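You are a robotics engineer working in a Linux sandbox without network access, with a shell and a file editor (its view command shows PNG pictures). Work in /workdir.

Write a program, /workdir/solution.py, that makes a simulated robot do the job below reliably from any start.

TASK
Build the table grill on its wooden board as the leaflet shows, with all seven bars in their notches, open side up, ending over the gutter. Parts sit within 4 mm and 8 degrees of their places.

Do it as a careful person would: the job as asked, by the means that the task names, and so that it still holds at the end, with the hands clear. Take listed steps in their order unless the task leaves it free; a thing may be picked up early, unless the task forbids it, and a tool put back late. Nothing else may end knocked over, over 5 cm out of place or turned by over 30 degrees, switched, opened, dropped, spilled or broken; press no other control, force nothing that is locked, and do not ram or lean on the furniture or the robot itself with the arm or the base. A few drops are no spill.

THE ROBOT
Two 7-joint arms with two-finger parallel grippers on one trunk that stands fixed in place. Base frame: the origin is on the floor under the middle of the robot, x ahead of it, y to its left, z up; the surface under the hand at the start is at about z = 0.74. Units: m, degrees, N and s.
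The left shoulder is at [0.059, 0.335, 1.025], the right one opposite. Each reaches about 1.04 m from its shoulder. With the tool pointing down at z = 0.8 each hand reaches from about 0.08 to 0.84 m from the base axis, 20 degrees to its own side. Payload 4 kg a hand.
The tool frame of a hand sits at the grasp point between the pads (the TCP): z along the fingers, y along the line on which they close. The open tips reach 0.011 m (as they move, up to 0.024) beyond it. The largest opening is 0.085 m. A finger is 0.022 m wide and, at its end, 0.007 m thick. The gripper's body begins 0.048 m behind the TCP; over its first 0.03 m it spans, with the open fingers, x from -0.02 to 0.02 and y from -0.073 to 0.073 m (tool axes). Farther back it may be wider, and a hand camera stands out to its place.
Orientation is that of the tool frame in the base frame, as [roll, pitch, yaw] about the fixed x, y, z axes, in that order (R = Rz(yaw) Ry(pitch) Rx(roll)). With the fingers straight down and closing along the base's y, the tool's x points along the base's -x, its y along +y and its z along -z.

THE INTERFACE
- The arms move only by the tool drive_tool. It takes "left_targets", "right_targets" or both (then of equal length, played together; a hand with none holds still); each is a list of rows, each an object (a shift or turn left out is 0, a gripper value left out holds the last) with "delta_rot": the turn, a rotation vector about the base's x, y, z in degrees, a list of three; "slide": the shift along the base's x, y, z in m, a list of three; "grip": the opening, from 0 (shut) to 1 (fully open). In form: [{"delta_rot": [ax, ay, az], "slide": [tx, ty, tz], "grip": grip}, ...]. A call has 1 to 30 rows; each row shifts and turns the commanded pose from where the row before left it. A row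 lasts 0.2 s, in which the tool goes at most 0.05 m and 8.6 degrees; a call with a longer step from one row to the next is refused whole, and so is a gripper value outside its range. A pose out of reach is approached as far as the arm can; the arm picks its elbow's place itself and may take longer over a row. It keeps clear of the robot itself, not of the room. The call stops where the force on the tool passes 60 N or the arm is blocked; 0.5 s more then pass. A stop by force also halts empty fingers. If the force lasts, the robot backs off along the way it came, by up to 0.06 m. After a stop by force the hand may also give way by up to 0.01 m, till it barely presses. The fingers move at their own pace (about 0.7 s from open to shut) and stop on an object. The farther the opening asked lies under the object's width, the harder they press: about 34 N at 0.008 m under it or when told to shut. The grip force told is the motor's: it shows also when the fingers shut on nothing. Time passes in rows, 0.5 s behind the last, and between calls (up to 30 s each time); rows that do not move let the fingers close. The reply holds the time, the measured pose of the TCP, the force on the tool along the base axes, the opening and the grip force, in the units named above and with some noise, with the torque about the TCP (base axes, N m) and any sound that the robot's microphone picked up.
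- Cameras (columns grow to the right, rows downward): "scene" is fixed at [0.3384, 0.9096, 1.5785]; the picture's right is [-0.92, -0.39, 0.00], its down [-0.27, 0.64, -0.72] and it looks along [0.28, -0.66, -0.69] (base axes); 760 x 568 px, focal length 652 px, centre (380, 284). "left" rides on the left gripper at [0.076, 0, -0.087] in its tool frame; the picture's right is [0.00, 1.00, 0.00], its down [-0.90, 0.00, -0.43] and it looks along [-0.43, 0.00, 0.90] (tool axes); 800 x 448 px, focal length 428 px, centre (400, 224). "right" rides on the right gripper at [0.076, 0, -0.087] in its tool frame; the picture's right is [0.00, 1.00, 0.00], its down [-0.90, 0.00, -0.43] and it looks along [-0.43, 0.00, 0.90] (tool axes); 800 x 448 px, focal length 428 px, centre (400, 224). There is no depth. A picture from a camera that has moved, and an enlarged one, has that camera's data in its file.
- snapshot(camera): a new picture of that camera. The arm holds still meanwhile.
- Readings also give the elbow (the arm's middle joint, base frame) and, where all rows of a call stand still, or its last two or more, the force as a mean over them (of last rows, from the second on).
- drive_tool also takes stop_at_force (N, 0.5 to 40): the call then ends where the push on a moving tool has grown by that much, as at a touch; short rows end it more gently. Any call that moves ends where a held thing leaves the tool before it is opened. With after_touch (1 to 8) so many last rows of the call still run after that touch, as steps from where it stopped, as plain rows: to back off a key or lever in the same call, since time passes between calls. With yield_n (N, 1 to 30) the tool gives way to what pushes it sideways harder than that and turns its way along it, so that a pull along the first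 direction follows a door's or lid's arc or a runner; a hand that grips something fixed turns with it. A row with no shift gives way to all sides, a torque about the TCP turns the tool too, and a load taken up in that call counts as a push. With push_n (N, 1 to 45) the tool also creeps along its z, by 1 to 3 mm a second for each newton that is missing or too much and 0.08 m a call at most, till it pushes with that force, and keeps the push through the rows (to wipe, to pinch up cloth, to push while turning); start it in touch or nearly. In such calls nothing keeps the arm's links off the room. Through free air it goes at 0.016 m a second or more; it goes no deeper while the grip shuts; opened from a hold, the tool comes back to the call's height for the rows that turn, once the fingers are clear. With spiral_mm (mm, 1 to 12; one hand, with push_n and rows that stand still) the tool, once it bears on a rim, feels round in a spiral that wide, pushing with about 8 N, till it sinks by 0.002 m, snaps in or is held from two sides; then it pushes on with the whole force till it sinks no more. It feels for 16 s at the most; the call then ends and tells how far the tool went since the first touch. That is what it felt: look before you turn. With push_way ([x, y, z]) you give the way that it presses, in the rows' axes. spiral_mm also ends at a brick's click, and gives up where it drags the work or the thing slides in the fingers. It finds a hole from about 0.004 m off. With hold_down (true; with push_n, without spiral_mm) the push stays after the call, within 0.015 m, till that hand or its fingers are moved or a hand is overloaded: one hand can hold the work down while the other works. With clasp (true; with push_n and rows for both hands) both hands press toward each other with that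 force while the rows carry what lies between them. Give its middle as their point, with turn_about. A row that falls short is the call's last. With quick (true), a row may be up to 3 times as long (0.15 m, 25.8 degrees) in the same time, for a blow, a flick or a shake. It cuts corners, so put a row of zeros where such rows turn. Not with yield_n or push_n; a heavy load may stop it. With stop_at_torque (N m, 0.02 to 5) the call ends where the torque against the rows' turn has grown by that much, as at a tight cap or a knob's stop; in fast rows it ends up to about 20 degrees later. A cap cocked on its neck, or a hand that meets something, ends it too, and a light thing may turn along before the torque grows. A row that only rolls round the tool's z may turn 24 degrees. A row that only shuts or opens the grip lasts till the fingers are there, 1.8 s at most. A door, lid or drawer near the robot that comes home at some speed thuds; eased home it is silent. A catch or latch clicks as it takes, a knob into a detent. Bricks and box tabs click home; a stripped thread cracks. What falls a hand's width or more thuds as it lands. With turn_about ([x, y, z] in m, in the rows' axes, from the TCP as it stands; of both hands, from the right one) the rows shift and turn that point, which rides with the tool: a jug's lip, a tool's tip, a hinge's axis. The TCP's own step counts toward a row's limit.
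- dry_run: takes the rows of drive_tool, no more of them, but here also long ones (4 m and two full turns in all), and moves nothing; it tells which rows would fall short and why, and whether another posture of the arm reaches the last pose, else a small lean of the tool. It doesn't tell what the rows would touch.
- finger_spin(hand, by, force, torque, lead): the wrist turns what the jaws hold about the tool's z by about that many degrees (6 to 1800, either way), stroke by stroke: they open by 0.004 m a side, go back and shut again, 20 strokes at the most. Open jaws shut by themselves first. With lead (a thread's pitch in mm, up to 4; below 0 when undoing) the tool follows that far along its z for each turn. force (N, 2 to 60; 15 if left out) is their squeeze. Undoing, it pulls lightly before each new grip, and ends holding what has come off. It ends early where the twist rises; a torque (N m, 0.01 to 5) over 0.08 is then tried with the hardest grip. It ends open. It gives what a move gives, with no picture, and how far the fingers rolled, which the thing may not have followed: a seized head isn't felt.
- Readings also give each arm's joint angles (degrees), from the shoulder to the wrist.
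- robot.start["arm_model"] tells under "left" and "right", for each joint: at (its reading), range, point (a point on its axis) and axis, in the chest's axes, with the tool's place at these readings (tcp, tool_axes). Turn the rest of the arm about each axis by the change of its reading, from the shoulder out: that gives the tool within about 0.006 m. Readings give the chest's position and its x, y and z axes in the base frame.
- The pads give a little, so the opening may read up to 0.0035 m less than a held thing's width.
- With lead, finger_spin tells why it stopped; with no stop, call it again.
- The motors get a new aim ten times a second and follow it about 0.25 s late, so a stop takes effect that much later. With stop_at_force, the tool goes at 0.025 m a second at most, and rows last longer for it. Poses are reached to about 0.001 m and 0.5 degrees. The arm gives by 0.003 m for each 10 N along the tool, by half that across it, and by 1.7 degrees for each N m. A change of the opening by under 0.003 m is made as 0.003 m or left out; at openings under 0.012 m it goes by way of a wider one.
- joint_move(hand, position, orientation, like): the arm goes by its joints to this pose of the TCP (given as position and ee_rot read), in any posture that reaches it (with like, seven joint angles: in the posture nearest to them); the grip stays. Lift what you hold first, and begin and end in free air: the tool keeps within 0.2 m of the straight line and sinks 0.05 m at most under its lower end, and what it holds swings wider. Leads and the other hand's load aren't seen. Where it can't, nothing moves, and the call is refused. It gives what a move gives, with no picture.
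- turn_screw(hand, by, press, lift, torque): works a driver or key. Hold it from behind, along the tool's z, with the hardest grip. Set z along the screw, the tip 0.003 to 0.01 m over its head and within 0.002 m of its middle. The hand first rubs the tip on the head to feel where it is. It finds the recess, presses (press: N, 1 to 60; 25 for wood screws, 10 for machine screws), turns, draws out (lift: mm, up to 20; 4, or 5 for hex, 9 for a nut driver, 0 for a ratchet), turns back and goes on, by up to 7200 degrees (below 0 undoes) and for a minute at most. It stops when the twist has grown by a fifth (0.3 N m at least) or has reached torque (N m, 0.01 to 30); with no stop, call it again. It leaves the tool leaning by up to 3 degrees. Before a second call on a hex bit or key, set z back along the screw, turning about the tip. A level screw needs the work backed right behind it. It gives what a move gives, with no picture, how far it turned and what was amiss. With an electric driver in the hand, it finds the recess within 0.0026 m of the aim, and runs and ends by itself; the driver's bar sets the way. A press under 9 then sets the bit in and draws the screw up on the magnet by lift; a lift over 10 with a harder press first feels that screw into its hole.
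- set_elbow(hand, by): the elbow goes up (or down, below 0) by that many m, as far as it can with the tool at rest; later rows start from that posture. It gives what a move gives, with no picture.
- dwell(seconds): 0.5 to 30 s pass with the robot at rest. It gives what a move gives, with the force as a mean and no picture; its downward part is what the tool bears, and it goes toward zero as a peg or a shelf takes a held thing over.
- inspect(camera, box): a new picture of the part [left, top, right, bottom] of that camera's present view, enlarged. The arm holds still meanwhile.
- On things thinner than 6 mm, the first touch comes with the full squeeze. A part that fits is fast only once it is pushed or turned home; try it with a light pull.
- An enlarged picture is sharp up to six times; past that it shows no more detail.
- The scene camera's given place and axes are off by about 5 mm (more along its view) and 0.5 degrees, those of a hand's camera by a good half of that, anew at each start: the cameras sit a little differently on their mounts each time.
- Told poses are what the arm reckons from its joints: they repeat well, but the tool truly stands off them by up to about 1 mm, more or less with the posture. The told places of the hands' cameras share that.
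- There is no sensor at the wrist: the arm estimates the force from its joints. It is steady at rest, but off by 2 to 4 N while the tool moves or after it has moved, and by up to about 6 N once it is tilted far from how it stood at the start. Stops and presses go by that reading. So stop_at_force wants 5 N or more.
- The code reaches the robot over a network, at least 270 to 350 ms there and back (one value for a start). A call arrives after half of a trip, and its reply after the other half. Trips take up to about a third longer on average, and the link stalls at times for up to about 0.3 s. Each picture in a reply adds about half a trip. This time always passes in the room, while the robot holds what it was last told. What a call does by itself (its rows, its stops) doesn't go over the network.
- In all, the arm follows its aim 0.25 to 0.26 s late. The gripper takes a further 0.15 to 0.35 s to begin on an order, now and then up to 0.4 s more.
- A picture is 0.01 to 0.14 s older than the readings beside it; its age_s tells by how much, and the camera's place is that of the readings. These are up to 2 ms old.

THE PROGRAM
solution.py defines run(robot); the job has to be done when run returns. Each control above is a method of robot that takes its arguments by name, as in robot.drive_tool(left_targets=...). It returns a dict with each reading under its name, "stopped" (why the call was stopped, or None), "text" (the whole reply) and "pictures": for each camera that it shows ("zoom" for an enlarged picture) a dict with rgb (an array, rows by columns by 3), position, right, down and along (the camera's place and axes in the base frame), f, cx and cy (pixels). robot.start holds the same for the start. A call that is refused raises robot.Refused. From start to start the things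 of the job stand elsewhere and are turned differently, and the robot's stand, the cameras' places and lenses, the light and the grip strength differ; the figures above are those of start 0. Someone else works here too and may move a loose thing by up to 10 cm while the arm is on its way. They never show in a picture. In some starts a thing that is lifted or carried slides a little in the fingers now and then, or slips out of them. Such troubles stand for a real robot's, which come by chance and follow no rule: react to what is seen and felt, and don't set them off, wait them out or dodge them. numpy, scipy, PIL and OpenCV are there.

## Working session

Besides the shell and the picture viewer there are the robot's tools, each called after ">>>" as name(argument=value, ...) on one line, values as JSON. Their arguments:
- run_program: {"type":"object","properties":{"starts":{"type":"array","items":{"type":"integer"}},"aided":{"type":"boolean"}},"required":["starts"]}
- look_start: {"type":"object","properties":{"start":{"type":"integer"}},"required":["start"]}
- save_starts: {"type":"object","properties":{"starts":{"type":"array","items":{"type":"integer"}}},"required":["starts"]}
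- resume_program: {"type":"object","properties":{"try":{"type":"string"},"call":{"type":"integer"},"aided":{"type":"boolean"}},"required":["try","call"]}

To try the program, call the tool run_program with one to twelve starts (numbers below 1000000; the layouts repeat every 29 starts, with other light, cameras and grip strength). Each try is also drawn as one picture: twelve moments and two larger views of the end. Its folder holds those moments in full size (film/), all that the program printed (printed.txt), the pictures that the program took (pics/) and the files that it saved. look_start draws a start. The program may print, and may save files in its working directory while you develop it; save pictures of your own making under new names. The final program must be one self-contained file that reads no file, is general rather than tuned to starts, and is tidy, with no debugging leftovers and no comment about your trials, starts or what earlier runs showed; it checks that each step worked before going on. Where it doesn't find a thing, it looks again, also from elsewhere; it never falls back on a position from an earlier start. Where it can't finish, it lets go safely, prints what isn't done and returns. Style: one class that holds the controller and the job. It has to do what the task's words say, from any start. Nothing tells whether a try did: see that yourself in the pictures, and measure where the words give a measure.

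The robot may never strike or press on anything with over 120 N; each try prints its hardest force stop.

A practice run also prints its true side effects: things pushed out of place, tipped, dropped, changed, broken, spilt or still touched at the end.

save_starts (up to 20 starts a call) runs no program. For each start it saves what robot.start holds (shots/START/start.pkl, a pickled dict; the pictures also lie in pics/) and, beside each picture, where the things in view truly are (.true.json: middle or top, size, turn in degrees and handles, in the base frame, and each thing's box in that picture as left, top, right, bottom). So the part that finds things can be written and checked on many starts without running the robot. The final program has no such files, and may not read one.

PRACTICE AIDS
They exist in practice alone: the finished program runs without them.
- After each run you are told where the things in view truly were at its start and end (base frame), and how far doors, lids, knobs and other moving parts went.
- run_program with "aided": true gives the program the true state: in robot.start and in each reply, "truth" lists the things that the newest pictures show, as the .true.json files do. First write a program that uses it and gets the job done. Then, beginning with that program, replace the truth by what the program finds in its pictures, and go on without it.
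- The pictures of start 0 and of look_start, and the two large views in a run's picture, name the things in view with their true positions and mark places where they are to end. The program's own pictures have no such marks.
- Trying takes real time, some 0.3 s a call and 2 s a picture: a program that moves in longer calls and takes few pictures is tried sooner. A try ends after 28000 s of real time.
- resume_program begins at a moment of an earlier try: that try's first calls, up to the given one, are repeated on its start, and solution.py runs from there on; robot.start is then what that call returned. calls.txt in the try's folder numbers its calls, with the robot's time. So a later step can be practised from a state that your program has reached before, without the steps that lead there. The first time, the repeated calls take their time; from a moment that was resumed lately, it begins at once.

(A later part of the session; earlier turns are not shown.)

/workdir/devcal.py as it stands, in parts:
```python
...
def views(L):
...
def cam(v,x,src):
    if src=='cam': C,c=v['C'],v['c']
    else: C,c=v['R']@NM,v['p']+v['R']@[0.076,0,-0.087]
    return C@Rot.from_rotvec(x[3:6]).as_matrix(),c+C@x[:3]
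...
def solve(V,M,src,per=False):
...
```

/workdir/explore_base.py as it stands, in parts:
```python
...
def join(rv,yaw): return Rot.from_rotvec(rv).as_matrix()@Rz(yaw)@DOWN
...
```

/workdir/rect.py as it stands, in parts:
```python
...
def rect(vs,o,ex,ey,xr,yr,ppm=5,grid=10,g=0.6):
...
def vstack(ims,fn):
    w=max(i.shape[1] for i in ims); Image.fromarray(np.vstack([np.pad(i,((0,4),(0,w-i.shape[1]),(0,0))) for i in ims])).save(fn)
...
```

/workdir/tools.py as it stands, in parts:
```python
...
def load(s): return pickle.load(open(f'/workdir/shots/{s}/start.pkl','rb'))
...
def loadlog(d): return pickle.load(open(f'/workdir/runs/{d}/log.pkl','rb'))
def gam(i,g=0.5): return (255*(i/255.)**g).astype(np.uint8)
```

View /workdir/tmp/m1.png

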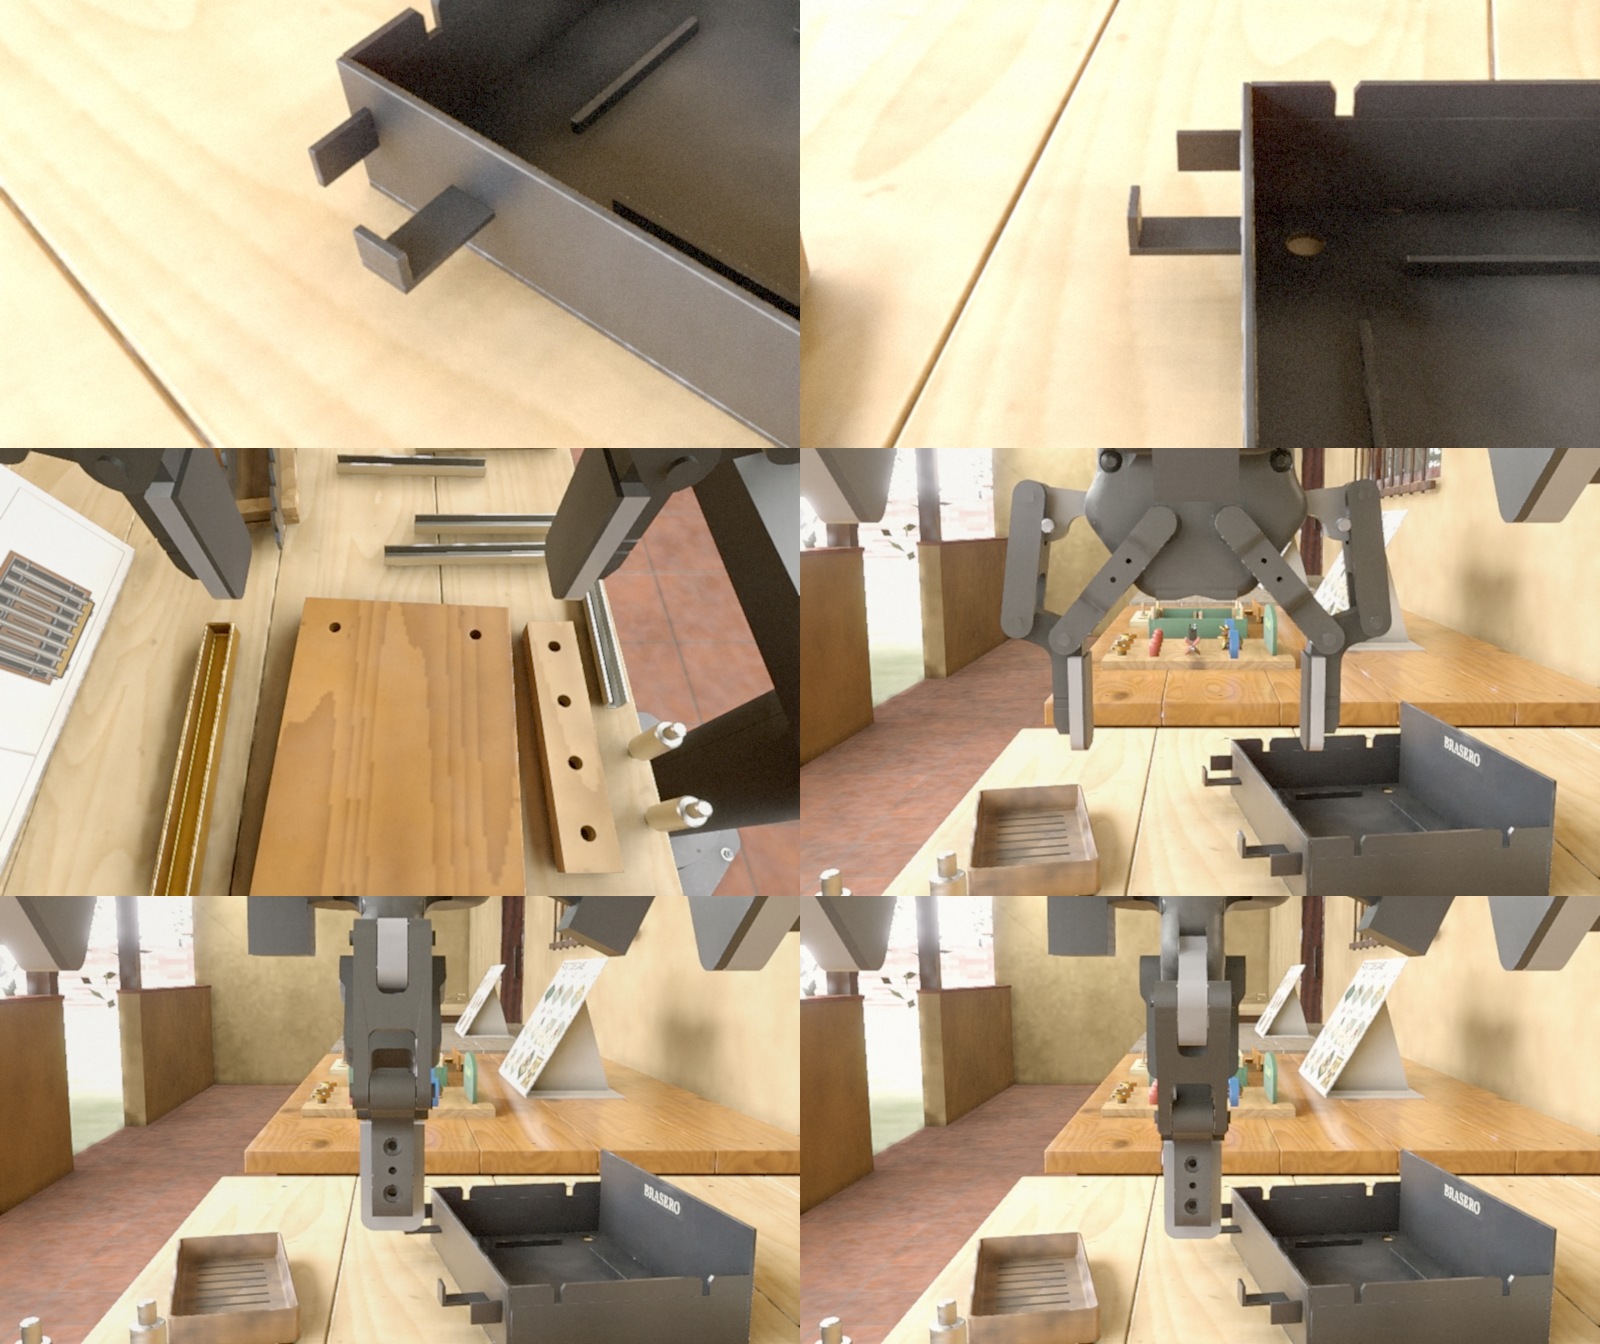

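```bash
mkdir -p /workdir/src; cd /workdir; cat > src/p0_head.py <<'E'
"""Builds the table grill: legs, fire pan, ember pan, gutter, rails and bars, in the leaflet's order.

Every part is known by its shape. The hand cameras find the parts by colour and fit the shapes to
the pictures' edges, on the table, in the hand and in their seats. Poses are 4 x 4 matrices in the
base frame (m); shapes are given in mm.
"""
import itertools
from functools import lru_cache
from types import SimpleNamespace

import cv2
import numpy as np
from scipy.spatial import ConvexHull
from scipy.spatial.transform import Rotation

MM = 0.001
DEG = np.pi / 180
TABLE = 0.74
UP = np.array([0.0, 0.0, 1.0])
HANDS = ("left", "right")


# ---------------------------------------------------------------- poses

def frame(position=(0, 0, 0), axes=np.eye(3)):
    pose = np.eye(4)
    pose[:3, :3], pose[:3, 3] = axes, position
    return pose


def shift(x=0.0, y=0.0, z=0.0):
    return frame((x, y, z))


def turn(axis, degrees):
    return frame(axes=Rotation.from_euler(axis, degrees, degrees=True).as_matrix())


def twist(x):
    """The pose of a shift x[:3] and a rotation vector x[3:]."""
    return frame(x[:3], cv2.Rodrigues(np.asarray(x[3:6], float))[0])


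def inverse(pose):
    return frame(-pose[:3, 3] @ pose[:3, :3], pose[:3, :3].T)


def carry(pose, points):
    return np.asarray(points) @ pose[:3, :3].T + pose[:3, 3]


def unit(vector):
    vector = np.asarray(vector, float)
    return vector / np.maximum(np.linalg.norm(vector, axis=-1, keepdims=True), 1e-12)


def heading(pose):
    return np.degrees(np.arctan2(pose[1, 0], pose[0, 0]))


def rotation_between(a, b):
    """The rotation vector (degrees, base axes) that turns pose a into pose b."""
    return Rotation.from_matrix(b[:3, :3] @ a[:3, :3].T).as_rotvec(degrees=True)


def spread(x=0.0, y=0.0, z=0.0, roll=0.0, pitch=0.0, yaw=0.0):
    """Standard deviations of a pose, from mm and degrees."""
    return np.array([x * MM, y * MM, z * MM, roll * DEG, pitch * DEG, yaw * DEG])

E
cat > src/p1_shapes.py <<'E'

# ---------------------------------------------------------------- shapes

def box(x0, x1, y0, y1, z0, z1):
    return np.array(list(itertools.product((x0, x1), (y0, y1), (z0, z1))), float)


def prism(outline, axis, low, high):
    return np.array([np.insert(np.array(point, float), axis, end) for point in outline for end in (low, high)])


def ring(radius, z, x=0.0, y=0.0, count=24):
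    angles = np.arange(count) * 2 * np.pi / count
    return np.c_[x + radius * np.cos(angles), y + radius * np.sin(angles), np.full(count, z)]


def lathe(*profile):
    return np.vstack([ring(radius, z) for radius, z in profile])


def mirrored(pieces, axis):
    return pieces + [piece * np.where(np.arange(3) == axis, -1, 1) for piece in pieces]


def tray(length, width, height, wall):
    """An open box with cut corners, as its floor and walls."""
    x, y, cut = length / 2, width / 2, 1.5
    side = prism([(-x + cut, y), (x - cut, y), (x, y - cut), (x, y - wall), (-x, y - wall), (-x, y - cut)],
                 2, 0, height)
    end = box(x - wall, x, wall - y, y - wall, 0, height)
    return [box(wall - x, x - wall, wall - y, y - wall, 0, wall)] + mirrored([side], 1) + mirrored([end], 0)


def faces_and_edges(corners):
    """The planes of a convex piece, and its edges as (start, end, the two faces' normals)."""
    hull = ConvexHull(corners)
    planes = hull.equations
    edges = []
    for i, neighbours in enumerate(hull.neighbors):
        for j in neighbours[neighbours > i]:
            if planes[i, :3] @ planes[j, :3] < 0.9999:
                a, b = corners[np.intersect1d(hull.simplices[i], hull.simplices[j])]
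                edges.append((a, b, planes[[i, j], :3]))
    return planes[np.unique(planes.round(5) + 0.0, axis=0, return_index=True)[1]], edges


def depth_outside(planes, points):
    """How far points lie outside the nearest of some convex pieces (below 0 inside)."""
    return np.min([(points @ piece[:, :3].T + piece[:, 3]).max(-1) for piece in planes], axis=0)


def make_shape(pieces, marks=(), pitch=1.5):
    """A shape from convex pieces and from closed lines drawn on level faces, with points along its edges."""
    hulls = [faces_and_edges(piece * MM) for piece in pieces]
    planes = [hull[0] for hull in hulls]
    lines = [(a * MM, b * MM, np.array([UP, UP])) for mark in marks for a, b in zip(mark, np.roll(mark, 1, 0))]
    points, tangents, normals = [], [], []
    for a, b, pair in [edge for hull in hulls for edge in hull[1]] + lines:
        count = max(1, round(np.linalg.norm(b - a) / (pitch * MM)))
        points.append(a + np.outer((np.arange(count) + 0.5) / count, b - a))
        tangents.append(np.tile(unit(b - a), (count, 1)))
        normals.append(np.tile(pair, (count, 1, 1)))
    points, tangents, normals = map(np.concatenate, (points, tangents, normals))
    outward = unit(normals.sum(1))
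    across = np.cross(tangents, outward)
    angles = (np.arange(24) + 0.37) * np.pi / 12
    probes = points[:, None] + 0.3 * MM * (np.cos(angles)[:, None] * outward[:, None]
                                          + np.sin(angles)[:, None] * across[:, None])
    free = (depth_outside(planes, probes) > 0).sum(1)
    bend = np.einsum("ij,ij->i", normals[:, 0], normals[:, 1])
    drawn, rounded = bend > 0.99999, (bend > 0.9) & (bend <= 0.99999)
    keep = drawn | np.where(rounded, free >= 11, (free > 3) & (np.abs(free - 12) > 1))
    corners = np.vstack(pieces) * MM
    return SimpleNamespace(planes=planes, pieces=[piece * MM for piece in pieces], points=points[keep],
                           tangents=tangents[keep], normals=normals[keep], outward=outward[keep],
                           rounded=rounded[keep], drawn=drawn[keep], hollow=((free < 12) & ~rounded)[keep],
                           low=corners.min(0), high=corners.max(0))


HOLES = [(x, y) for x in (-105, 105) for y in (-60, 60)]
NOTCHES = [33 * k for k in range(-3, 4)]


def board_shape():
    return make_shape([box(-135, 135, -90, 90, 0, 24)], [ring(5.4, 24, x, y) for x, y in HOLES], 2.0)


def leg_shape():
    pin = lathe((5, 20), (5, 30.8), (3.8, 32))
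    return make_shape([lathe((8.5, -20), (9.5, -19), (9.5, 19), (8.5, 20))] + mirrored([pin], 2))


def pan_shape():
    """The fire pan: its back wall lies towards +y, the gutter's hooks towards -y."""
    outlines = [[(-77, 36), (-51.5, 36), (-51.5, 44), (-53.5, 48), (-77, 48)],
                [(-46.5, 36), (46.5, 36), (46.5, 44), (44.5, 48), (-44.5, 48), (-46.5, 44)],
                [(77, 36), (51.5, 36), (51.5, 44), (53.5, 48), (77, 48)]]
    side = [prism(outline, 0, 122, 125) for outline in outlines] + [
        box(122, 125, -77, 77, 0, 36), box(87, 90, -30, 30, 3, 8), box(72, 88, -109, -80, 7, 10),
        box(72, 88, -112, -109, 7, 22), box(113, 116, -100, -80, 10, 24)]
    pieces = [box(-122, 122, -77, 77, 0, 3), box(-125, 125, 77, 80, 0, 80), box(-125, 125, -80, -77, 0, 48)]
    return make_shape(pieces + mirrored(side, 0) + mirrored([box(-60, 60, 44, 47, 3, 8)], 1),
                      [ring(6, 3, x, y) for x, y in HOLES], 2.0)


def ember_shape():
    stripes = [np.array([(x - 2, -26, 3), (x + 2, -26, 3), (x + 2, 26, 3), (x - 2, 26, 3)], float)
               for x in 16.5 * np.arange(-4, 5)]
    return make_shape(tray(170, 84, 24, 3), stripes, 2.0)


def rail_shape():
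    body = prism([(-118, 0), (118, 0), (121, 4), (121, 26), (-121, 26), (-121, 4)], 1, -2, 2)
    teeth = [prism([(x + 4.5, 26), (x + 28.5, 26), (x + 22.5, 35), (x + 10.5, 35)], 1, -2, 2) for x in NOTCHES[:-1]]
    end = [prism([(103.5, 26), (121, 26), (121, 35), (109.5, 35)], 1, -2, 2), box(121, 132, -2, 2, 8, 20)]
    return make_shape([body] + teeth + mirrored(end, 0), pitch=1.2)


def rack_shape():
    posts = [box(62, 78, -21, 21, 8, 24)] + mirrored([box(62, 78, 27, 41, 8, 24)], 1)
    return make_shape([box(-80, 80, -42, 42, 0, 8)] + mirrored(posts, 0), pitch=3.0)


def bar_shape():
    side = [prism([(4, 0), (8, 6), (6, 6.6), (3.2, 2)], 0, -82, 82),
            prism([(8, 6), (8, 16), (6, 16), (6, 6.6)], 0, -82, 82)]
    return make_shape([prism([(-4, 0), (4, 0), (3.2, 2), (-3.2, 2)], 0, -82, 82)] + mirrored(side, 1), pitch=1.2)


SHAPES = dict(board=board_shape(), leg=leg_shape(), pan=pan_shape(), ember=ember_shape(),
              gutter=make_shape(tray(222, 26, 20, 2.5)), rail=rail_shape(), rack=rack_shape(), bar=bar_shape(),
              block=make_shape([box(-100, 100, -20, 20, 0, 20)], [ring(6, 20, x) for x in (-75, -25, 25, 75)], 3.0))

E
cat > src/p2_vision.py <<'E'

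# ---------------------------------------------------------------- fitting shapes to pictures

BINS = 12
RANDOM = np.random.default_rng(0)


def make_view(picture, eye):
    """A picture with its camera's pose, its gradients and the distances to its edges, by direction."""
    smooth = cv2.GaussianBlur(picture["rgb"].astype(np.float32), (0, 0), 0.9)
    gx, gy = (cv2.Sobel(smooth, cv2.CV_32F, *order, scale=0.125) for order in ((1, 0), (0, 1)))
    xx, yy, xy = (gx * gx).mean(2), (gy * gy).mean(2), (gx * gy).mean(2)
    size, angle = np.sqrt(np.hypot(xx - yy, 2 * xy)), 0.5 * np.arctan2(2 * xy, xx - yy)
    faint = np.maximum(0.02 * (cv2.GaussianBlur(smooth.mean(2), (0, 0), 3) + 25), 2.5 * np.median(size))
    scaled = np.minimum(100 * size / faint, 20000)
    dx, dy = ((scaled * part(angle)).astype(np.int16) for part in (np.cos, np.sin))
    distances = np.empty((2, BINS) + size.shape, np.uint8)
    for strong, (low, high) in enumerate(((90, 140), (220, 300))):
        edges = cv2.Canny(dx, dy, low, high, L2gradient=True) > 0
        for k in range(BINS):
            along = np.abs((angle / np.pi * BINS - k + BINS / 2) % BINS - BINS / 2) < 1.2
            distance = cv2.distanceTransform((~(edges & along)).astype(np.uint8), cv2.DIST_L2, 3)
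            distances[strong, k] = np.minimum(distance * 4, 255)
    distances[..., [0, -1], :] = distances[..., [0, -1]] = 255
    return SimpleNamespace(rgb=picture["rgb"], eye=eye, f=picture["f"], gx=gx, gy=gy, faint=faint,
                           centre=np.array([picture["cx"], picture["cy"]]) - 0.5, distances=distances,
                           size=np.array(size.shape[::-1]), blockers=[])


def project(view, points):
    """The pixels of points that are given in the camera's frame."""
    return view.centre + view.f * points[..., :2] / np.maximum(points[..., 2:], 0.01)


def sample(image, pixels, mode=cv2.INTER_LINEAR):
    pixels = pixels.astype(np.float32)
    return cv2.remap(image, pixels[..., 0], pixels[..., 1], mode)


def hidden(points, shape, pose):
    """Which points (camera frame) lie behind the shape at this pose (camera frame)."""
    back = inverse(pose)
    eye = back[:3, 3]
    rays = points @ back[:3, :3].T
    covered = np.zeros(len(points), bool)
    with np.errstate(divide="ignore", invalid="ignore"):
        a, b = (shape.low - eye) / rays, (shape.high - eye) / rays
        near = np.flatnonzero(np.minimum(a, b).max(1).clip(0) <= np.maximum(a, b).min(1).clip(None, 1))
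        for planes in shape.planes if len(near) else ():
            slope = rays[near] @ planes[:, :3].T + 1e-12
            meet = -(planes[:, :3] @ eye + planes[:, 3]) / slope
            covered[near] |= np.where(slope < 0, meet, 0).max(1) < np.where(slope > 0, meet, 1).min(1).clip(None, 1)
    return covered


def visible_edges(view, shape, pose, blockers):
    """The shape's edge points that show in the view, their normals in the picture and their weights.

    The shape's pose is in the camera's frame; blockers are (shape, pose in the base frame).
    """
    points = carry(pose, shape.points)
    facing = np.einsum("ijk,ik->ij", shape.normals @ pose[:3, :3].T, unit(points)) < 0
    outline = (facing[:, 0] != facing[:, 1]) & ~shape.hollow
    pixels = project(view, points)
    index = np.flatnonzero((outline | (facing.any(1) & ~shape.rounded)) & (points[:, 2] > 0.03)
                           & ((pixels > 4) & (pixels < view.size - 5)).all(1))
    lifted = carry(pose, shape.points[index] + 0.4 * MM * shape.outward[index])
    covered = hidden(lifted, shape, pose)
    for other, place in list(blockers) + view.blockers:
        covered |= hidden(lifted, other, inverse(view.eye) @ place)
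    index = index[~covered]
    along = project(view, points[index] + MM * shape.tangents[index] @ pose[:3, :3].T) - pixels[index]
    length = np.linalg.norm(along, axis=1) * points[index, 2] / (view.f * MM)
    weights = np.where(outline | shape.drawn, 1.0, np.where(shape.hollow, 0.25, 0.5))[index] * length.clip(0, 1)
    return index, unit(along)[:, ::-1] * (1, -1), weights


def linearise(term, x, free):
    """A term's visible edge points at the parameters x: where they show and how they move with x."""
    view, shape, place, blockers = term
    pose = place(x)
    index, normals, weights = visible_edges(view, shape, pose, blockers)
    points = carry(pose, shape.points[index])
    pixels = project(view, points)
    steps = np.eye(len(x))[free] * 1e-4
    slopes = np.stack([project(view, carry(place(x + step), shape.points[index])) - pixels for step in steps], -1) / 1e-4
    bins = np.round(np.arctan2(normals[:, 1], normals[:, 0]) / np.pi * BINS).astype(int) % BINS
    return SimpleNamespace(view=view, pixels=pixels, normals=normals, weights=weights, slopes=slopes, bins=bins,
                           scale=view.f * MM / points[:, 2], points=shape.points[index])


def edge_match(edges, pixels, pick, blur):
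    """How well (0 to 1) each of the picked edge points meets a picture's edge, were it at these pixels."""
    width, height = edges.view.size
    spots = np.rint(pixels).astype(np.int32)
    flat = (edges.bins[pick] * height + spots[..., 1].clip(0, height - 1)) * width + spots[..., 0].clip(0, width - 1)
    table = np.exp(-0.5 * (np.arange(256) / (4 * blur)) ** 2).astype(np.float32)
    table[255] = 0
    return sum(share * table[level.ravel()[flat]] for share, level in zip((0.6, 0.4), edges.view.distances))


def coarse_search(lines, offset, sigma):
    """The step of the parameters that brings most edge points onto edges, by ever narrower random trials."""
    total = sum(len(edges.weights) for edges in lines)
    picks = []
    for edges in lines:
        pull = (np.einsum("ij,ijk->ik", edges.normals, edges.slopes) ** 2) * edges.weights[:, None]
        chance = (pull / (pull.sum(0) + 1e-9)).sum(1) + 1e-12
        count = int(np.ceil(400 * len(chance) / total))
        picks.append(RANDOM.choice(len(chance), count, p=chance / chance.sum()))
    sway = np.sqrt(np.mean(np.concatenate([(edges.slopes * sigma) ** 2 for edges in lines]).sum(1), axis=0))
    width = np.linalg.norm(sway)
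    finest = max(0.9, 0.25 * np.mean(np.concatenate([edges.scale for edges in lines])))
    steps = np.vstack([np.zeros(len(sigma)), RANDOM.normal(size=(1500, len(sigma))) * sigma - offset])
    while True:
        width = max(0.55 * width, finest)
        blur = max(0.4 * width, finest)
        score = -0.004 * (((steps + offset) / sigma) ** 2).sum(1)
        for edges, pick in zip(lines, picks):
            moved = edges.pixels[pick] + (steps @ edges.slopes[pick].reshape(-1, len(sigma)).T).reshape(len(steps), -1, 2)
            score += edge_match(edges, moved, pick, blur).sum(1) / 400
        best = steps[np.argsort(-score)[:40]]
        if width <= finest:
            return best[0]
        jump = np.minimum(0.5 * width / (sway + 1e-9), 0.6) * sigma
        noise = RANDOM.normal(size=(600, len(sigma))) * (RANDOM.random((600, len(sigma))) < 0.6)
        steps = np.vstack([best, np.repeat(best, 15, 0) + noise * jump])


def edge_offsets(edges):
    """For each edge point the distances (pixels) to the edges across it, and how clear each of them is."""
    view = edges.view
    reach = np.arange(-7, 7.1, 0.5)
    line = edges.pixels[:, None] + reach[:, None] * edges.normals[:, None]
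    along = edges.normals[:, None, ::-1] * (1, -1)
    gx, gy = (sum(sample(image, line + k * along) for k in (-1.5, 0, 1.5)) / 3 for image in (view.gx, view.gy))
    nx, ny = edges.normals[:, 0, None, None], edges.normals[:, 1, None, None]
    across, lengthwise = (np.sqrt((part ** 2).mean(2)) for part in (gx * nx + gy * ny, gx * ny - gy * nx))
    before, here, after = across[:, :-2], across[:, 1:-1], across[:, 2:]
    peak = (here > before) & (here >= after) & (here > 2 * lengthwise[:, 1:-1])
    strength = (here / sample(view.faint, line[:, 1:-1])) ** 2
    offsets = reach[1:-1] + np.where(peak, 0.25 * (before - after) / np.minimum(before - 2 * here + after, -1e-9), 0)
    return offsets, peak * strength / (strength + 3)


def fit(terms, sigma, search=True):
    """The parameters (about 0, with these standard deviations) at which the shapes fit their pictures best.

    A term is (view, shape, function from the parameters to the shape's pose in the camera's frame,
    blockers). Also gives the share of the edges that were met, and the number of edge points in view.
    """
    free = np.flatnonzero(sigma)
    x, prior = np.zeros(len(sigma)), sigma[free]
    for stage in ("coarse", "coarse", "fine", "fine", "rate")[0 if search else 2:]:
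        lines = [edges for edges in (linearise(term, x, free) for term in terms) if len(edges.weights) >= 8]
        if not lines:
            return x, 0.0, 0
        weights = np.concatenate([edges.weights for edges in lines])
        if stage == "coarse":
            x[free] += coarse_search(lines, x[free], prior)
        elif stage == "fine":
            offsets, clear = map(np.concatenate, zip(*map(edge_offsets, lines)))
            slopes = np.concatenate([np.einsum("ij,ijk->ik", edges.normals, edges.slopes) for edges in lines])
            noise = np.hypot(0.5, 0.15 * np.concatenate([edges.scale for edges in lines]))
            step = np.zeros(len(free))
            for slack in (2.0, 1.6, 1.3, 1.0, 1.0, 1.0):
                gaps = offsets - (slopes @ step)[:, None]
                belief = clear * np.exp(-0.5 * (gaps / (slack * noise[:, None])) ** 2)
                belief *= (0.15 * weights / noise ** 2 / (belief.sum(1) + 0.15))[:, None]
                system = slopes.T * belief.sum(1) @ slopes + np.diag(prior ** -2)
                step = np.linalg.solve(system, slopes.T @ (belief * offsets).sum(1) - x[free] / prior ** 2)
            x[free] += step
    met = np.concatenate([edge_match(edges, edges.pixels, slice(None), max(1.2, 0.3 * edges.scale.mean()))
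                          for edges in lines])
    return x, float(met @ weights ** 2 / (weights @ weights)), len(weights)


def fit_pose(views, shape, pose, sigma, blockers=(), pivot=None, search=True):
    """Fits a shape's pose; sigma holds along and about the axes of the frame pivot (else the shape's own)."""
    pivot = pose if pivot is None else pivot
    rest = inverse(pivot) @ pose
    terms = [(view, shape, lambda x, seen=inverse(view.eye) @ pivot: seen @ twist(x) @ rest, blockers)
             for view in views]
    x, quality, count = fit(terms, sigma, search)
    return SimpleNamespace(pose=pivot @ twist(x) @ rest, quality=quality, count=count, step=x)

E
cat > dev.py <<'E'
import glob,time
from tools import *
_src=''.join(open(f).read() for f in sorted(glob.glob('/workdir/src/p*.py')))
open('/workdir/tmp/lib.py','w').write(_src)
import sys; sys.path.insert(0,'/workdir/tmp')
from lib import *
def overlay(view,items,scale=1,crop=None,g=0.7,blockers=()):
    im=cv2.resize(gam(view.rgb,g),None,fx=scale,fy=scale,interpolation=cv2.INTER_CUBIC); allp=[]
    for k,(shape,pose) in enumerate(items):
        P=inverse(view.eye)@pose; idx,n,w=visible_edges(view,shape,P,[it for j,it in enumerate(items) if j!=k]+list(blockers))
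        px=(project(view,carry(P,shape.points[idx]))+.5)*scale-.5; allp.append(px)
        for p,ww in zip(np.rint(px).astype(int),w): im[p[1],p[0]]=(0,255,0) if ww>.55 else (255,0,255)
    if crop is not None:
        px=np.vstack(allp)
        if len(px):
            lo=np.maximum(px.min(0)-crop,0).astype(int); hi=(px.max(0)+crop).astype(int); im=im[lo[1]:hi[1],lo[0]:hi[0]]
    return im
def fmt(T): 
    return '[%.1f %.1f %.1f | %.2f %.2f %.2f]'%(*(T[:3,3]*1000),*Rot.from_matrix(T[:3,:3]).as_euler('xyz',degrees=True))
def oldview(v,C=None,c=None): return make_view(v,frame(v['cc'] if c is None else c,v['Cc'] if C is None else C))
E
cat > tmp/t1.py <<'E'
import time; t=time.time()
from dev import *
print('load',time.time()-t,{k:len(s.points) for k,s in SHAPES.items()})
VV,_=pickle.load(open('tmp/geo0.pkl','rb'))
t=time.time(); W=[oldview(v) for v in VV]; print('views',(time.time()-t)/len(W))
def at(x,y,yaw,z=0): return shift(x,y,TABLE+z)@turn('z',yaw)
ims=[]
for name,T,ids in [('board',at(.639,.139,109),range(2,13)),('pan',at(.707,.467,162)@shift(0,.016),range(13,28)),('ember',at(.496,.46,-87),range(28,34)),('leg',at(.431,.265,0,.032),range(34,38)),('rail',at(.692,-.192,-87,.008),range(43,54)),('bar',at(.555,-.202,1),range(54,59)),('gutter',at(.806,-.043,-88),range(59,62))]:
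    for i in ids:
        if VV[i]['zoom']: continue
        t=time.time(); r=fit_pose([W[i]],SHAPES[name],T,spread(5,5,0,0,0,3)); print(name,i,fmt(r.pose),'%.2f'%r.quality,r.count,'%.2fs'%(time.time()-t))
    r=fit_pose([W[i] for i in ids],SHAPES[name],T,spread(3,3,1,.5,.5,2)); print('ALL',name,fmt(r.pose),'%.2f'%r.quality,r.count)
    pickle.dump(r.pose,open(f'tmp/pose_{name}.pkl','wb'))
E
PYTHONPATH=. python3 tmp/t1.py
```

```text
Traceback (most recent call last):
  File "/workdir/tmp/t1.py", line 2, in <module>
    from dev import *
  File "/workdir/dev.py", line 2, in <module>
    from tools import *
  File "/workdir/tools.py", line 1, in <module>
    import pickle, json, numpy as np, cv2, glob, os
ModuleNotFoundError: No module named 'cv2'
```

```bash
cd /workdir; echo $PYTHONPATH; mkdir -p t; cat > py <<'E'
#!/bin/bash
cd /workdir; PYTHONPATH=/workdir:$PYTHONPATH exec python3 "$@"
E
chmod +x py; ./py tmp/t1.py
```

```text
load 0.6756200790405273 {'board': 1044, 'leg': 1320, 'pan': 3310, 'ember': 1630, 'gutter': 1438, 'rail': 1232, 'rack': 768, 'bar': 2876, 'block': 444}
views 0.19173793254360075
board 2 [640.2 137.0 740.0 | 0.00 0.00 108.82] 0.82 401 0.06s/workdir/tmp/lib.py:343: RuntimeWarning: divide by zero encountered in divide
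  strength = (here / sample(view.faint, line[:, 1:-1])) ** 2
/workdir/tmp/lib.py:343: RuntimeWarning: invalid value encountered in divide
  strength = (here / sample(view.faint, line[:, 1:-1])) ** 2
/workdir/tmp/lib.py:345: RuntimeWarning: invalid value encountered in multiply
  return offsets, peak * strength / (strength + 3)
numpy/linalg/_linalg.py:2431: RuntimeWarning: invalid value encountered in det
  r = _umath_linalg.det(a, signature=signature)
Traceback (most recent call last):
  File "/workdir/tmp/t1.py", line 11, in <module>
    t=time.time(); r=fit_pose([W[i]],SHAPES[name],T,spread(5,5,0,0,0,3)); print(name,i,fmt(r.pose),'%.2f'%r.quality,r.count,'%.2fs'%(time.time()-t))
                                                                                       ~~~^^^^^^^^
  File "/workdir/dev.py", line 19, in fmt
    return '[%.1f %.1f %.1f | %.2f %.2f %.2f]'%(*(T[:3,3]*1000),*Rot.from_matrix(T[:3,:3]).as_euler('xyz',degrees=True))
                                                                 ~~~~~~~~~~~~~~~^^^^^^^^^^
  File "scipy/spatial/transform/_rotation.pyx", line 1159, in scipy.spatial.transform._rotation.Rotation.from_matrix
numpy.linalg.LinAlgError: SVD did not converge
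```

```bash
cd /workdir; sed -i 's/return cv2.remap(image, pixels\[..., 0\], pixels\[..., 1\], mode)/return cv2.remap(image, pixels[..., 0], pixels[..., 1], mode, borderMode=cv2.BORDER_REPLICATE)/' src/p2_vision.py; ./py tmp/t1.py
```

```text
load 0.5225539207458496 {'board': 1044, 'leg': 1320, 'pan': 3310, 'ember': 1630, 'gutter': 1438, 'rail': 1232, 'rack': 768, 'bar': 2876, 'block': 444}
views 0.1868408610743861
board 2 [640.2 137.0 740.0 | 0.00 0.00 108.82] 0.82 401 0.06s
board 3 [640.1 137.7 740.0 | 0.00 0.00 108.97] 0.70 514 0.05s
board 4 [640.5 137.7 740.0 | 0.00 0.00 109.01] 0.72 426 0.05s
board 5 [640.3 138.4 740.0 | 0.00 0.00 108.67] 0.82 393 0.05s
board 6 [640.1 137.7 740.0 | 0.00 0.00 108.89] 0.77 453 0.05s
board 7 [640.5 137.3 740.0 | 0.00 0.00 109.00] 0.76 388 0.05s
board 8 [640.7 138.0 740.0 | 0.00 0.00 109.10] 0.75 405 0.05s
ALL board [640.3 138.0 738.8 | -0.11 0.12 108.88] 0.82 3290
pan 13 [702.7 450.7 740.0 | 0.00 0.00 161.78] 0.64 1249 0.08s
pan 18 [702.7 451.4 740.0 | 0.00 0.00 161.86] 0.64 1233 0.08s
pan 23 [702.3 450.2 740.0 | 0.00 0.00 161.88] 0.62 1427 0.09s
ALL pan [702.7 450.9 740.5 | 0.41 -0.08 161.86] 0.59 9238
ember 28 [496.0 458.9 740.0 | 0.00 0.00 -86.68] 0.76 998 0.06s
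ember 31 [496.9 458.6 740.0 | 0.00 0.00 -86.45] 0.60 1106 0.06s
ALL ember [496.7 458.8 738.9 | -0.60 -0.24 -86.74] 0.72 4762
leg 34 [433.0 264.5 772.0 | 0.00 0.00 0.23] 0.78 204 0.04s
leg 36 [432.6 263.6 772.0 | 0.00 0.00 0.13] 0.68 200 0.04s
ALL leg [432.3 263.6 770.9 | 0.04 -0.20 -0.09] 0.77 807
rail 43 [691.1 -192.3 748.0 | 0.00 0.00 -87.08] 0.72 873 0.05s
rail 47 [691.2 -192.4 748.0 | 0.00 0.00 -87.05] 0.76 787 0.05s
rail 51 [691.3 -192.8 748.0 | 0.00 0.00 -87.10] 0.66 677 0.05s
ALL rail [691.2 -192.5 747.7 | -0.10 0.00 -87.09] 0.79 5917
bar 54 [554.8 -203.3 740.0 | 0.00 0.00 0.75] 0.76 1563 0.07s
bar 57 [554.3 -203.4 740.0 | 0.00 0.00 0.79] 0.89 1480 0.06s
ALL bar [555.0 -203.2 741.0 | 0.44 -0.00 0.75] 0.82 4150
gutter 59 [804.3 -43.5 740.0 | 0.00 0.00 -88.17] 0.68 816 0.05s
ALL gutter [805.4 -44.7 736.7 | 0.56 -0.31 -88.29] 0.80 1360
```

```bash
cd /workdir; cat > tmp/t2.py <<'E'
from dev import *
import devcal
def at(x,y,yaw,z=0): return shift(x,y,TABLE+z)@turn('z',yaw)
def joint(VV,h,objs,src,fs=1.0):
    W={}
    for n,T,ids in objs:
        for i in ids:
            if i not in W:
                C,c=devcal.cam(VV[i],np.zeros(6),src); W[i]=cache.setdefault((id(VV),i),None) or oldview(VV[i],C,c); cache[(id(VV),i)]=W[i]; W[i].eye=frame(c,C); W[i].f=VV[i]['f']*fs
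    mount=np.eye(4); P=[T for n,T,ids in objs]
    for it in range(3):
        terms=[]
        for k,(n,T,ids) in enumerate(objs):
            for i in ids:
                terms.append((W[i],SHAPES[n],lambda x,i=i,k=k: inverse(W[i].eye@mount@twist(x))@P[k]@twist(x[6+6*k:]),()))
        sig=np.r_[spread(3,3,4,.4,.4,.4),np.tile(spread(2,2,0,0,0,.5),len(objs))]
        x,q,n=fit(terms,sig,search=it==0); mount=mount@twist(x); P=[p@twist(x[6+6*k:]) for k,p in enumerate(P)]
    print(h,src,fs,'mount',fmt(mount),'q %.3f'%q,[fmt(p) for p in P])
    S=[]
    for k,(n,T,ids) in enumerate(objs):
        for i in ids:
            e=W[i].eye; W[i].eye=e@mount; r=fit_pose([W[i]],SHAPES[n],P[k],spread(2,2,2,.3,.3,.5)); W[i].eye=e
            S.append(np.r_[(r.pose[:3,3]-P[k][:3,3])*1000,rotation_between(P[k],r.pose)])
    print('  scatter',np.sqrt((np.array(S)**2).mean(0)))
    return mount,P
cache={}
VV=devcal.views(loadlog('004_start0'))
L=[('board',at(.64,.138,109),range(2,9)),('pan',at(.7027,.451,162),[13,18,23]),('ember',at(.496,.459,-87),[28,31])]
R=[('board',at(.64,.138,109),[38,39,42]),('rail',at(.6912,-.1925,-87,.008),[38,39,40,41,43,47,51]),('bar',at(.555,-.203,1),[38,39,40,41,42,54,57])]
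out={}
for h,O in(('left',L),('right',R)):
    for src,fs in(('tool',1),('cam',1.01),('cam',.99),('cam',1)): out[0,h]=joint(VV,h,O,src,fs)
V2=devcal.views(loadlog('005_start13'))
for h,O in(('left',[('board',at(.547,.068,-94),[11,12,13]),('pan',at(.663,.388,-82)@shift(0,.016),[2,5,8])]),('right',[('board',at(.547,.068,-94),[15,16,17])])):
    for src in('tool','cam'): out[13,h]=joint(V2,h,O,src)
pickle.dump(out,open('tmp/cal.pkl','wb'))
E
./py tmp/t2.py
```

```text
left tool 1 mount [2.1 -3.0 5.3 | -0.05 0.39 -1.41] q 0.696 ['[639.8 138.9 740.0 | 0.00 0.00 110.19]', '[702.6 452.2 740.0 | 0.00 0.00 163.10]', '[496.7 460.3 740.0 | 0.00 0.00 -85.52]']
  scatter [0.5953 0.6195 1.1845 0.336  0.2471 0.1458]
left cam 1.01 mount [2.6 -2.4 1.5 | -0.05 0.23 -0.75] q 0.703 ['[640.5 137.7 740.0 | 0.00 0.00 109.47]', '[702.4 450.9 740.0 | 0.00 0.00 162.56]', '[496.8 458.7 740.0 | 0.00 0.00 -86.28]']
  scatter [0.9423 0.4312 1.0521 0.2521 0.2535 0.1248]
left cam 0.99 mount [2.8 -2.2 6.9 | -0.01 0.19 -0.67] q 0.711 ['[640.5 137.7 740.0 | 0.00 0.00 109.36]', '[702.5 451.1 740.0 | 0.00 0.00 162.48]', '[496.4 458.7 740.0 | 0.00 0.00 -86.29]']
  scatter [0.7962 0.5474 0.7875 0.32   0.2102 0.1473]
left cam 1 mount [2.7 -2.1 4.2 | 0.00 0.21 -0.74] q 0.712 ['[640.5 137.7 740.0 | 0.00 0.00 109.45]', '[702.5 451.0 740.0 | 0.00 0.00 162.54]', '[496.5 458.8 740.0 | 0.00 0.00 -86.24]']
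  scatter [0.877  0.5418 0.901  0.3025 0.1787 0.1294]
right tool 1 mount [0.4 -3.2 3.7 | -0.03 -0.15 -0.28] q 0.659 ['[637.3 138.7 740.0 | 0.00 0.00 108.90]', '[691.4 -191.5 748.0 | 0.00 0.00 -86.79]', '[554.3 -202.9 740.0 | 0.00 0.00 1.07]']
  scatter [0.6738 0.9391 2.0325 0.1866 0.1099 0.1382]
right cam 1.01 mount [0.7 -2.4 1.4 | 0.09 -0.26 -0.21] q 0.654 ['[637.4 137.3 740.0 | 0.00 0.00 108.93]', '[691.1 -192.3 748.0 | 0.00 0.00 -86.87]', '[554.4 -203.7 740.0 | 0.00 0.00 0.97]']
  scatter [0.5961 1.1054 2.0903 0.1919 0.1434 0.2985]
right cam 0.99 mount [0.7 -3.2 7.0 | -0.05 -0.26 -0.20] q 0.659 ['[637.5 138.0 740.0 | 0.00 0.00 108.94]', '[691.3 -192.4 748.0 | 0.00 0.00 -86.89]', '[554.4 -203.7 740.0 | 0.00 0.00 0.96]']
  scatter [0.5111 0.8336 1.9682 0.2126 0.1089 0.2996]
right cam 1 mount [0.7 -2.8 4.2 | 0.02 -0.26 -0.19] q 0.635 ['[640.4 138.6 740.0 | 0.00 0.00 108.89]', '[691.2 -192.4 748.0 | 0.00 0.00 -86.88]', '[554.5 -203.7 740.0 | 0.00 0.00 0.96]']
  scatter [1.3634 0.6411 2.0695 0.2023 0.1109 0.3003]
left tool 1.0 mount [1.4 -2.2 -7.6 | -0.22 -0.22 -0.67] q 0.630 ['[546.8 67.9 740.0 | 0.00 0.00 -92.96]', '[678.2 391.6 740.0 | 0.00 0.00 -80.99]']
  scatter [0.3107 0.5743 0.7267 0.2279 0.2915 0.1441]
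left cam 1.0 mount [0.1 -1.3 -9.4 | -0.16 -0.10 -0.43] q 0.644 ['[547.4 66.8 740.0 | 0.00 0.00 -93.02]', '[678.2 389.9 740.0 | 0.00 0.00 -81.05]']
  scatter [0.3692 0.6032 0.65   0.2192 0.2584 0.0661]
right tool 1.0 mount [0.3 -4.2 -1.3 | -0.55 -0.18 0.12] q 0.915 ['[547.2 67.8 740.0 | 0.00 0.00 -93.83]']
  scatter [0.0657 0.4907 0.2529 0.1433 0.0946 0.0907]
right cam 1.0 mount [0.2 -3.8 -1.1 | -0.48 -0.14 -0.06] q 0.919 ['[547.3 66.9 740.0 | 0.00 0.00 -93.54]']
  scatter [0.0538 0.3925 0.2357 0.1716 0.0855 0.0342]
```

```bash
cd /workdir; cat > tmp/t3.py <<'E'
from dev import *
import devcal
from rect import rect, vstack
V2=devcal.views(loadlog('005_start13')); cal=pickle.load(open('tmp/cal.pkl','rb'))
for v in V2:
    E=frame(v['c'],v['C'])@cal[13,v['h']][0]; v['Cc'],v['cc']=E[:3,:3],E[:3,3]
pickle.dump(V2,open('tmp/geo13.pkl','wb'))
a=rect(V2[18:20],[0.55,0.1-.011,0.9],[1,0,0],[0,0,1],(-85,85),(-30,150),4,g=.6)
b=rect(V2[20:22],[0.55,0.1,0.9],[1,0,0],[0,0,1],(-110,120),(-30,150),4,g=.6)
c=rect(V2[26:28],[0.55,0.1-.011,0.9],[1,0,0],[0,0,1],(-85,85),(-30,100),4,g=.6)
P=cal[13,'left'][1][1]
d=rect(V2[5:8],carry(P,[-.072,0,0]),P[:3,1],[0,0,1],(-125,-60),(-5,55),7,5,g=.5)
e=rect(V2[5:8],carry(P,[-.113,0,0]),P[:3,1],[0,0,1],(-125,-60),(-5,55),7,5,g=.5)
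pad=lambda i,H: np.pad(i,((0,H-i.shape[0]),(0,4),(0,0)))
vstack([np.hstack([a,b]),np.hstack([c,pad(d,520),pad(e,520)][0:1]+[pad(d,520),pad(e,520)])],'tmp/m1.png')
E
./py tmp/t3.py; ls runs/005_start13/pics/ | grep zoom.png
```

```text
007_zoom.png
008_zoom.png
011_zoom.png
013_zoom.png
017_zoom.png
018_zoom.png
029_zoom.png
077_zoom.png
082_zoom.png
085_zoom.png
089_zoom.png
092_zoom.png
```

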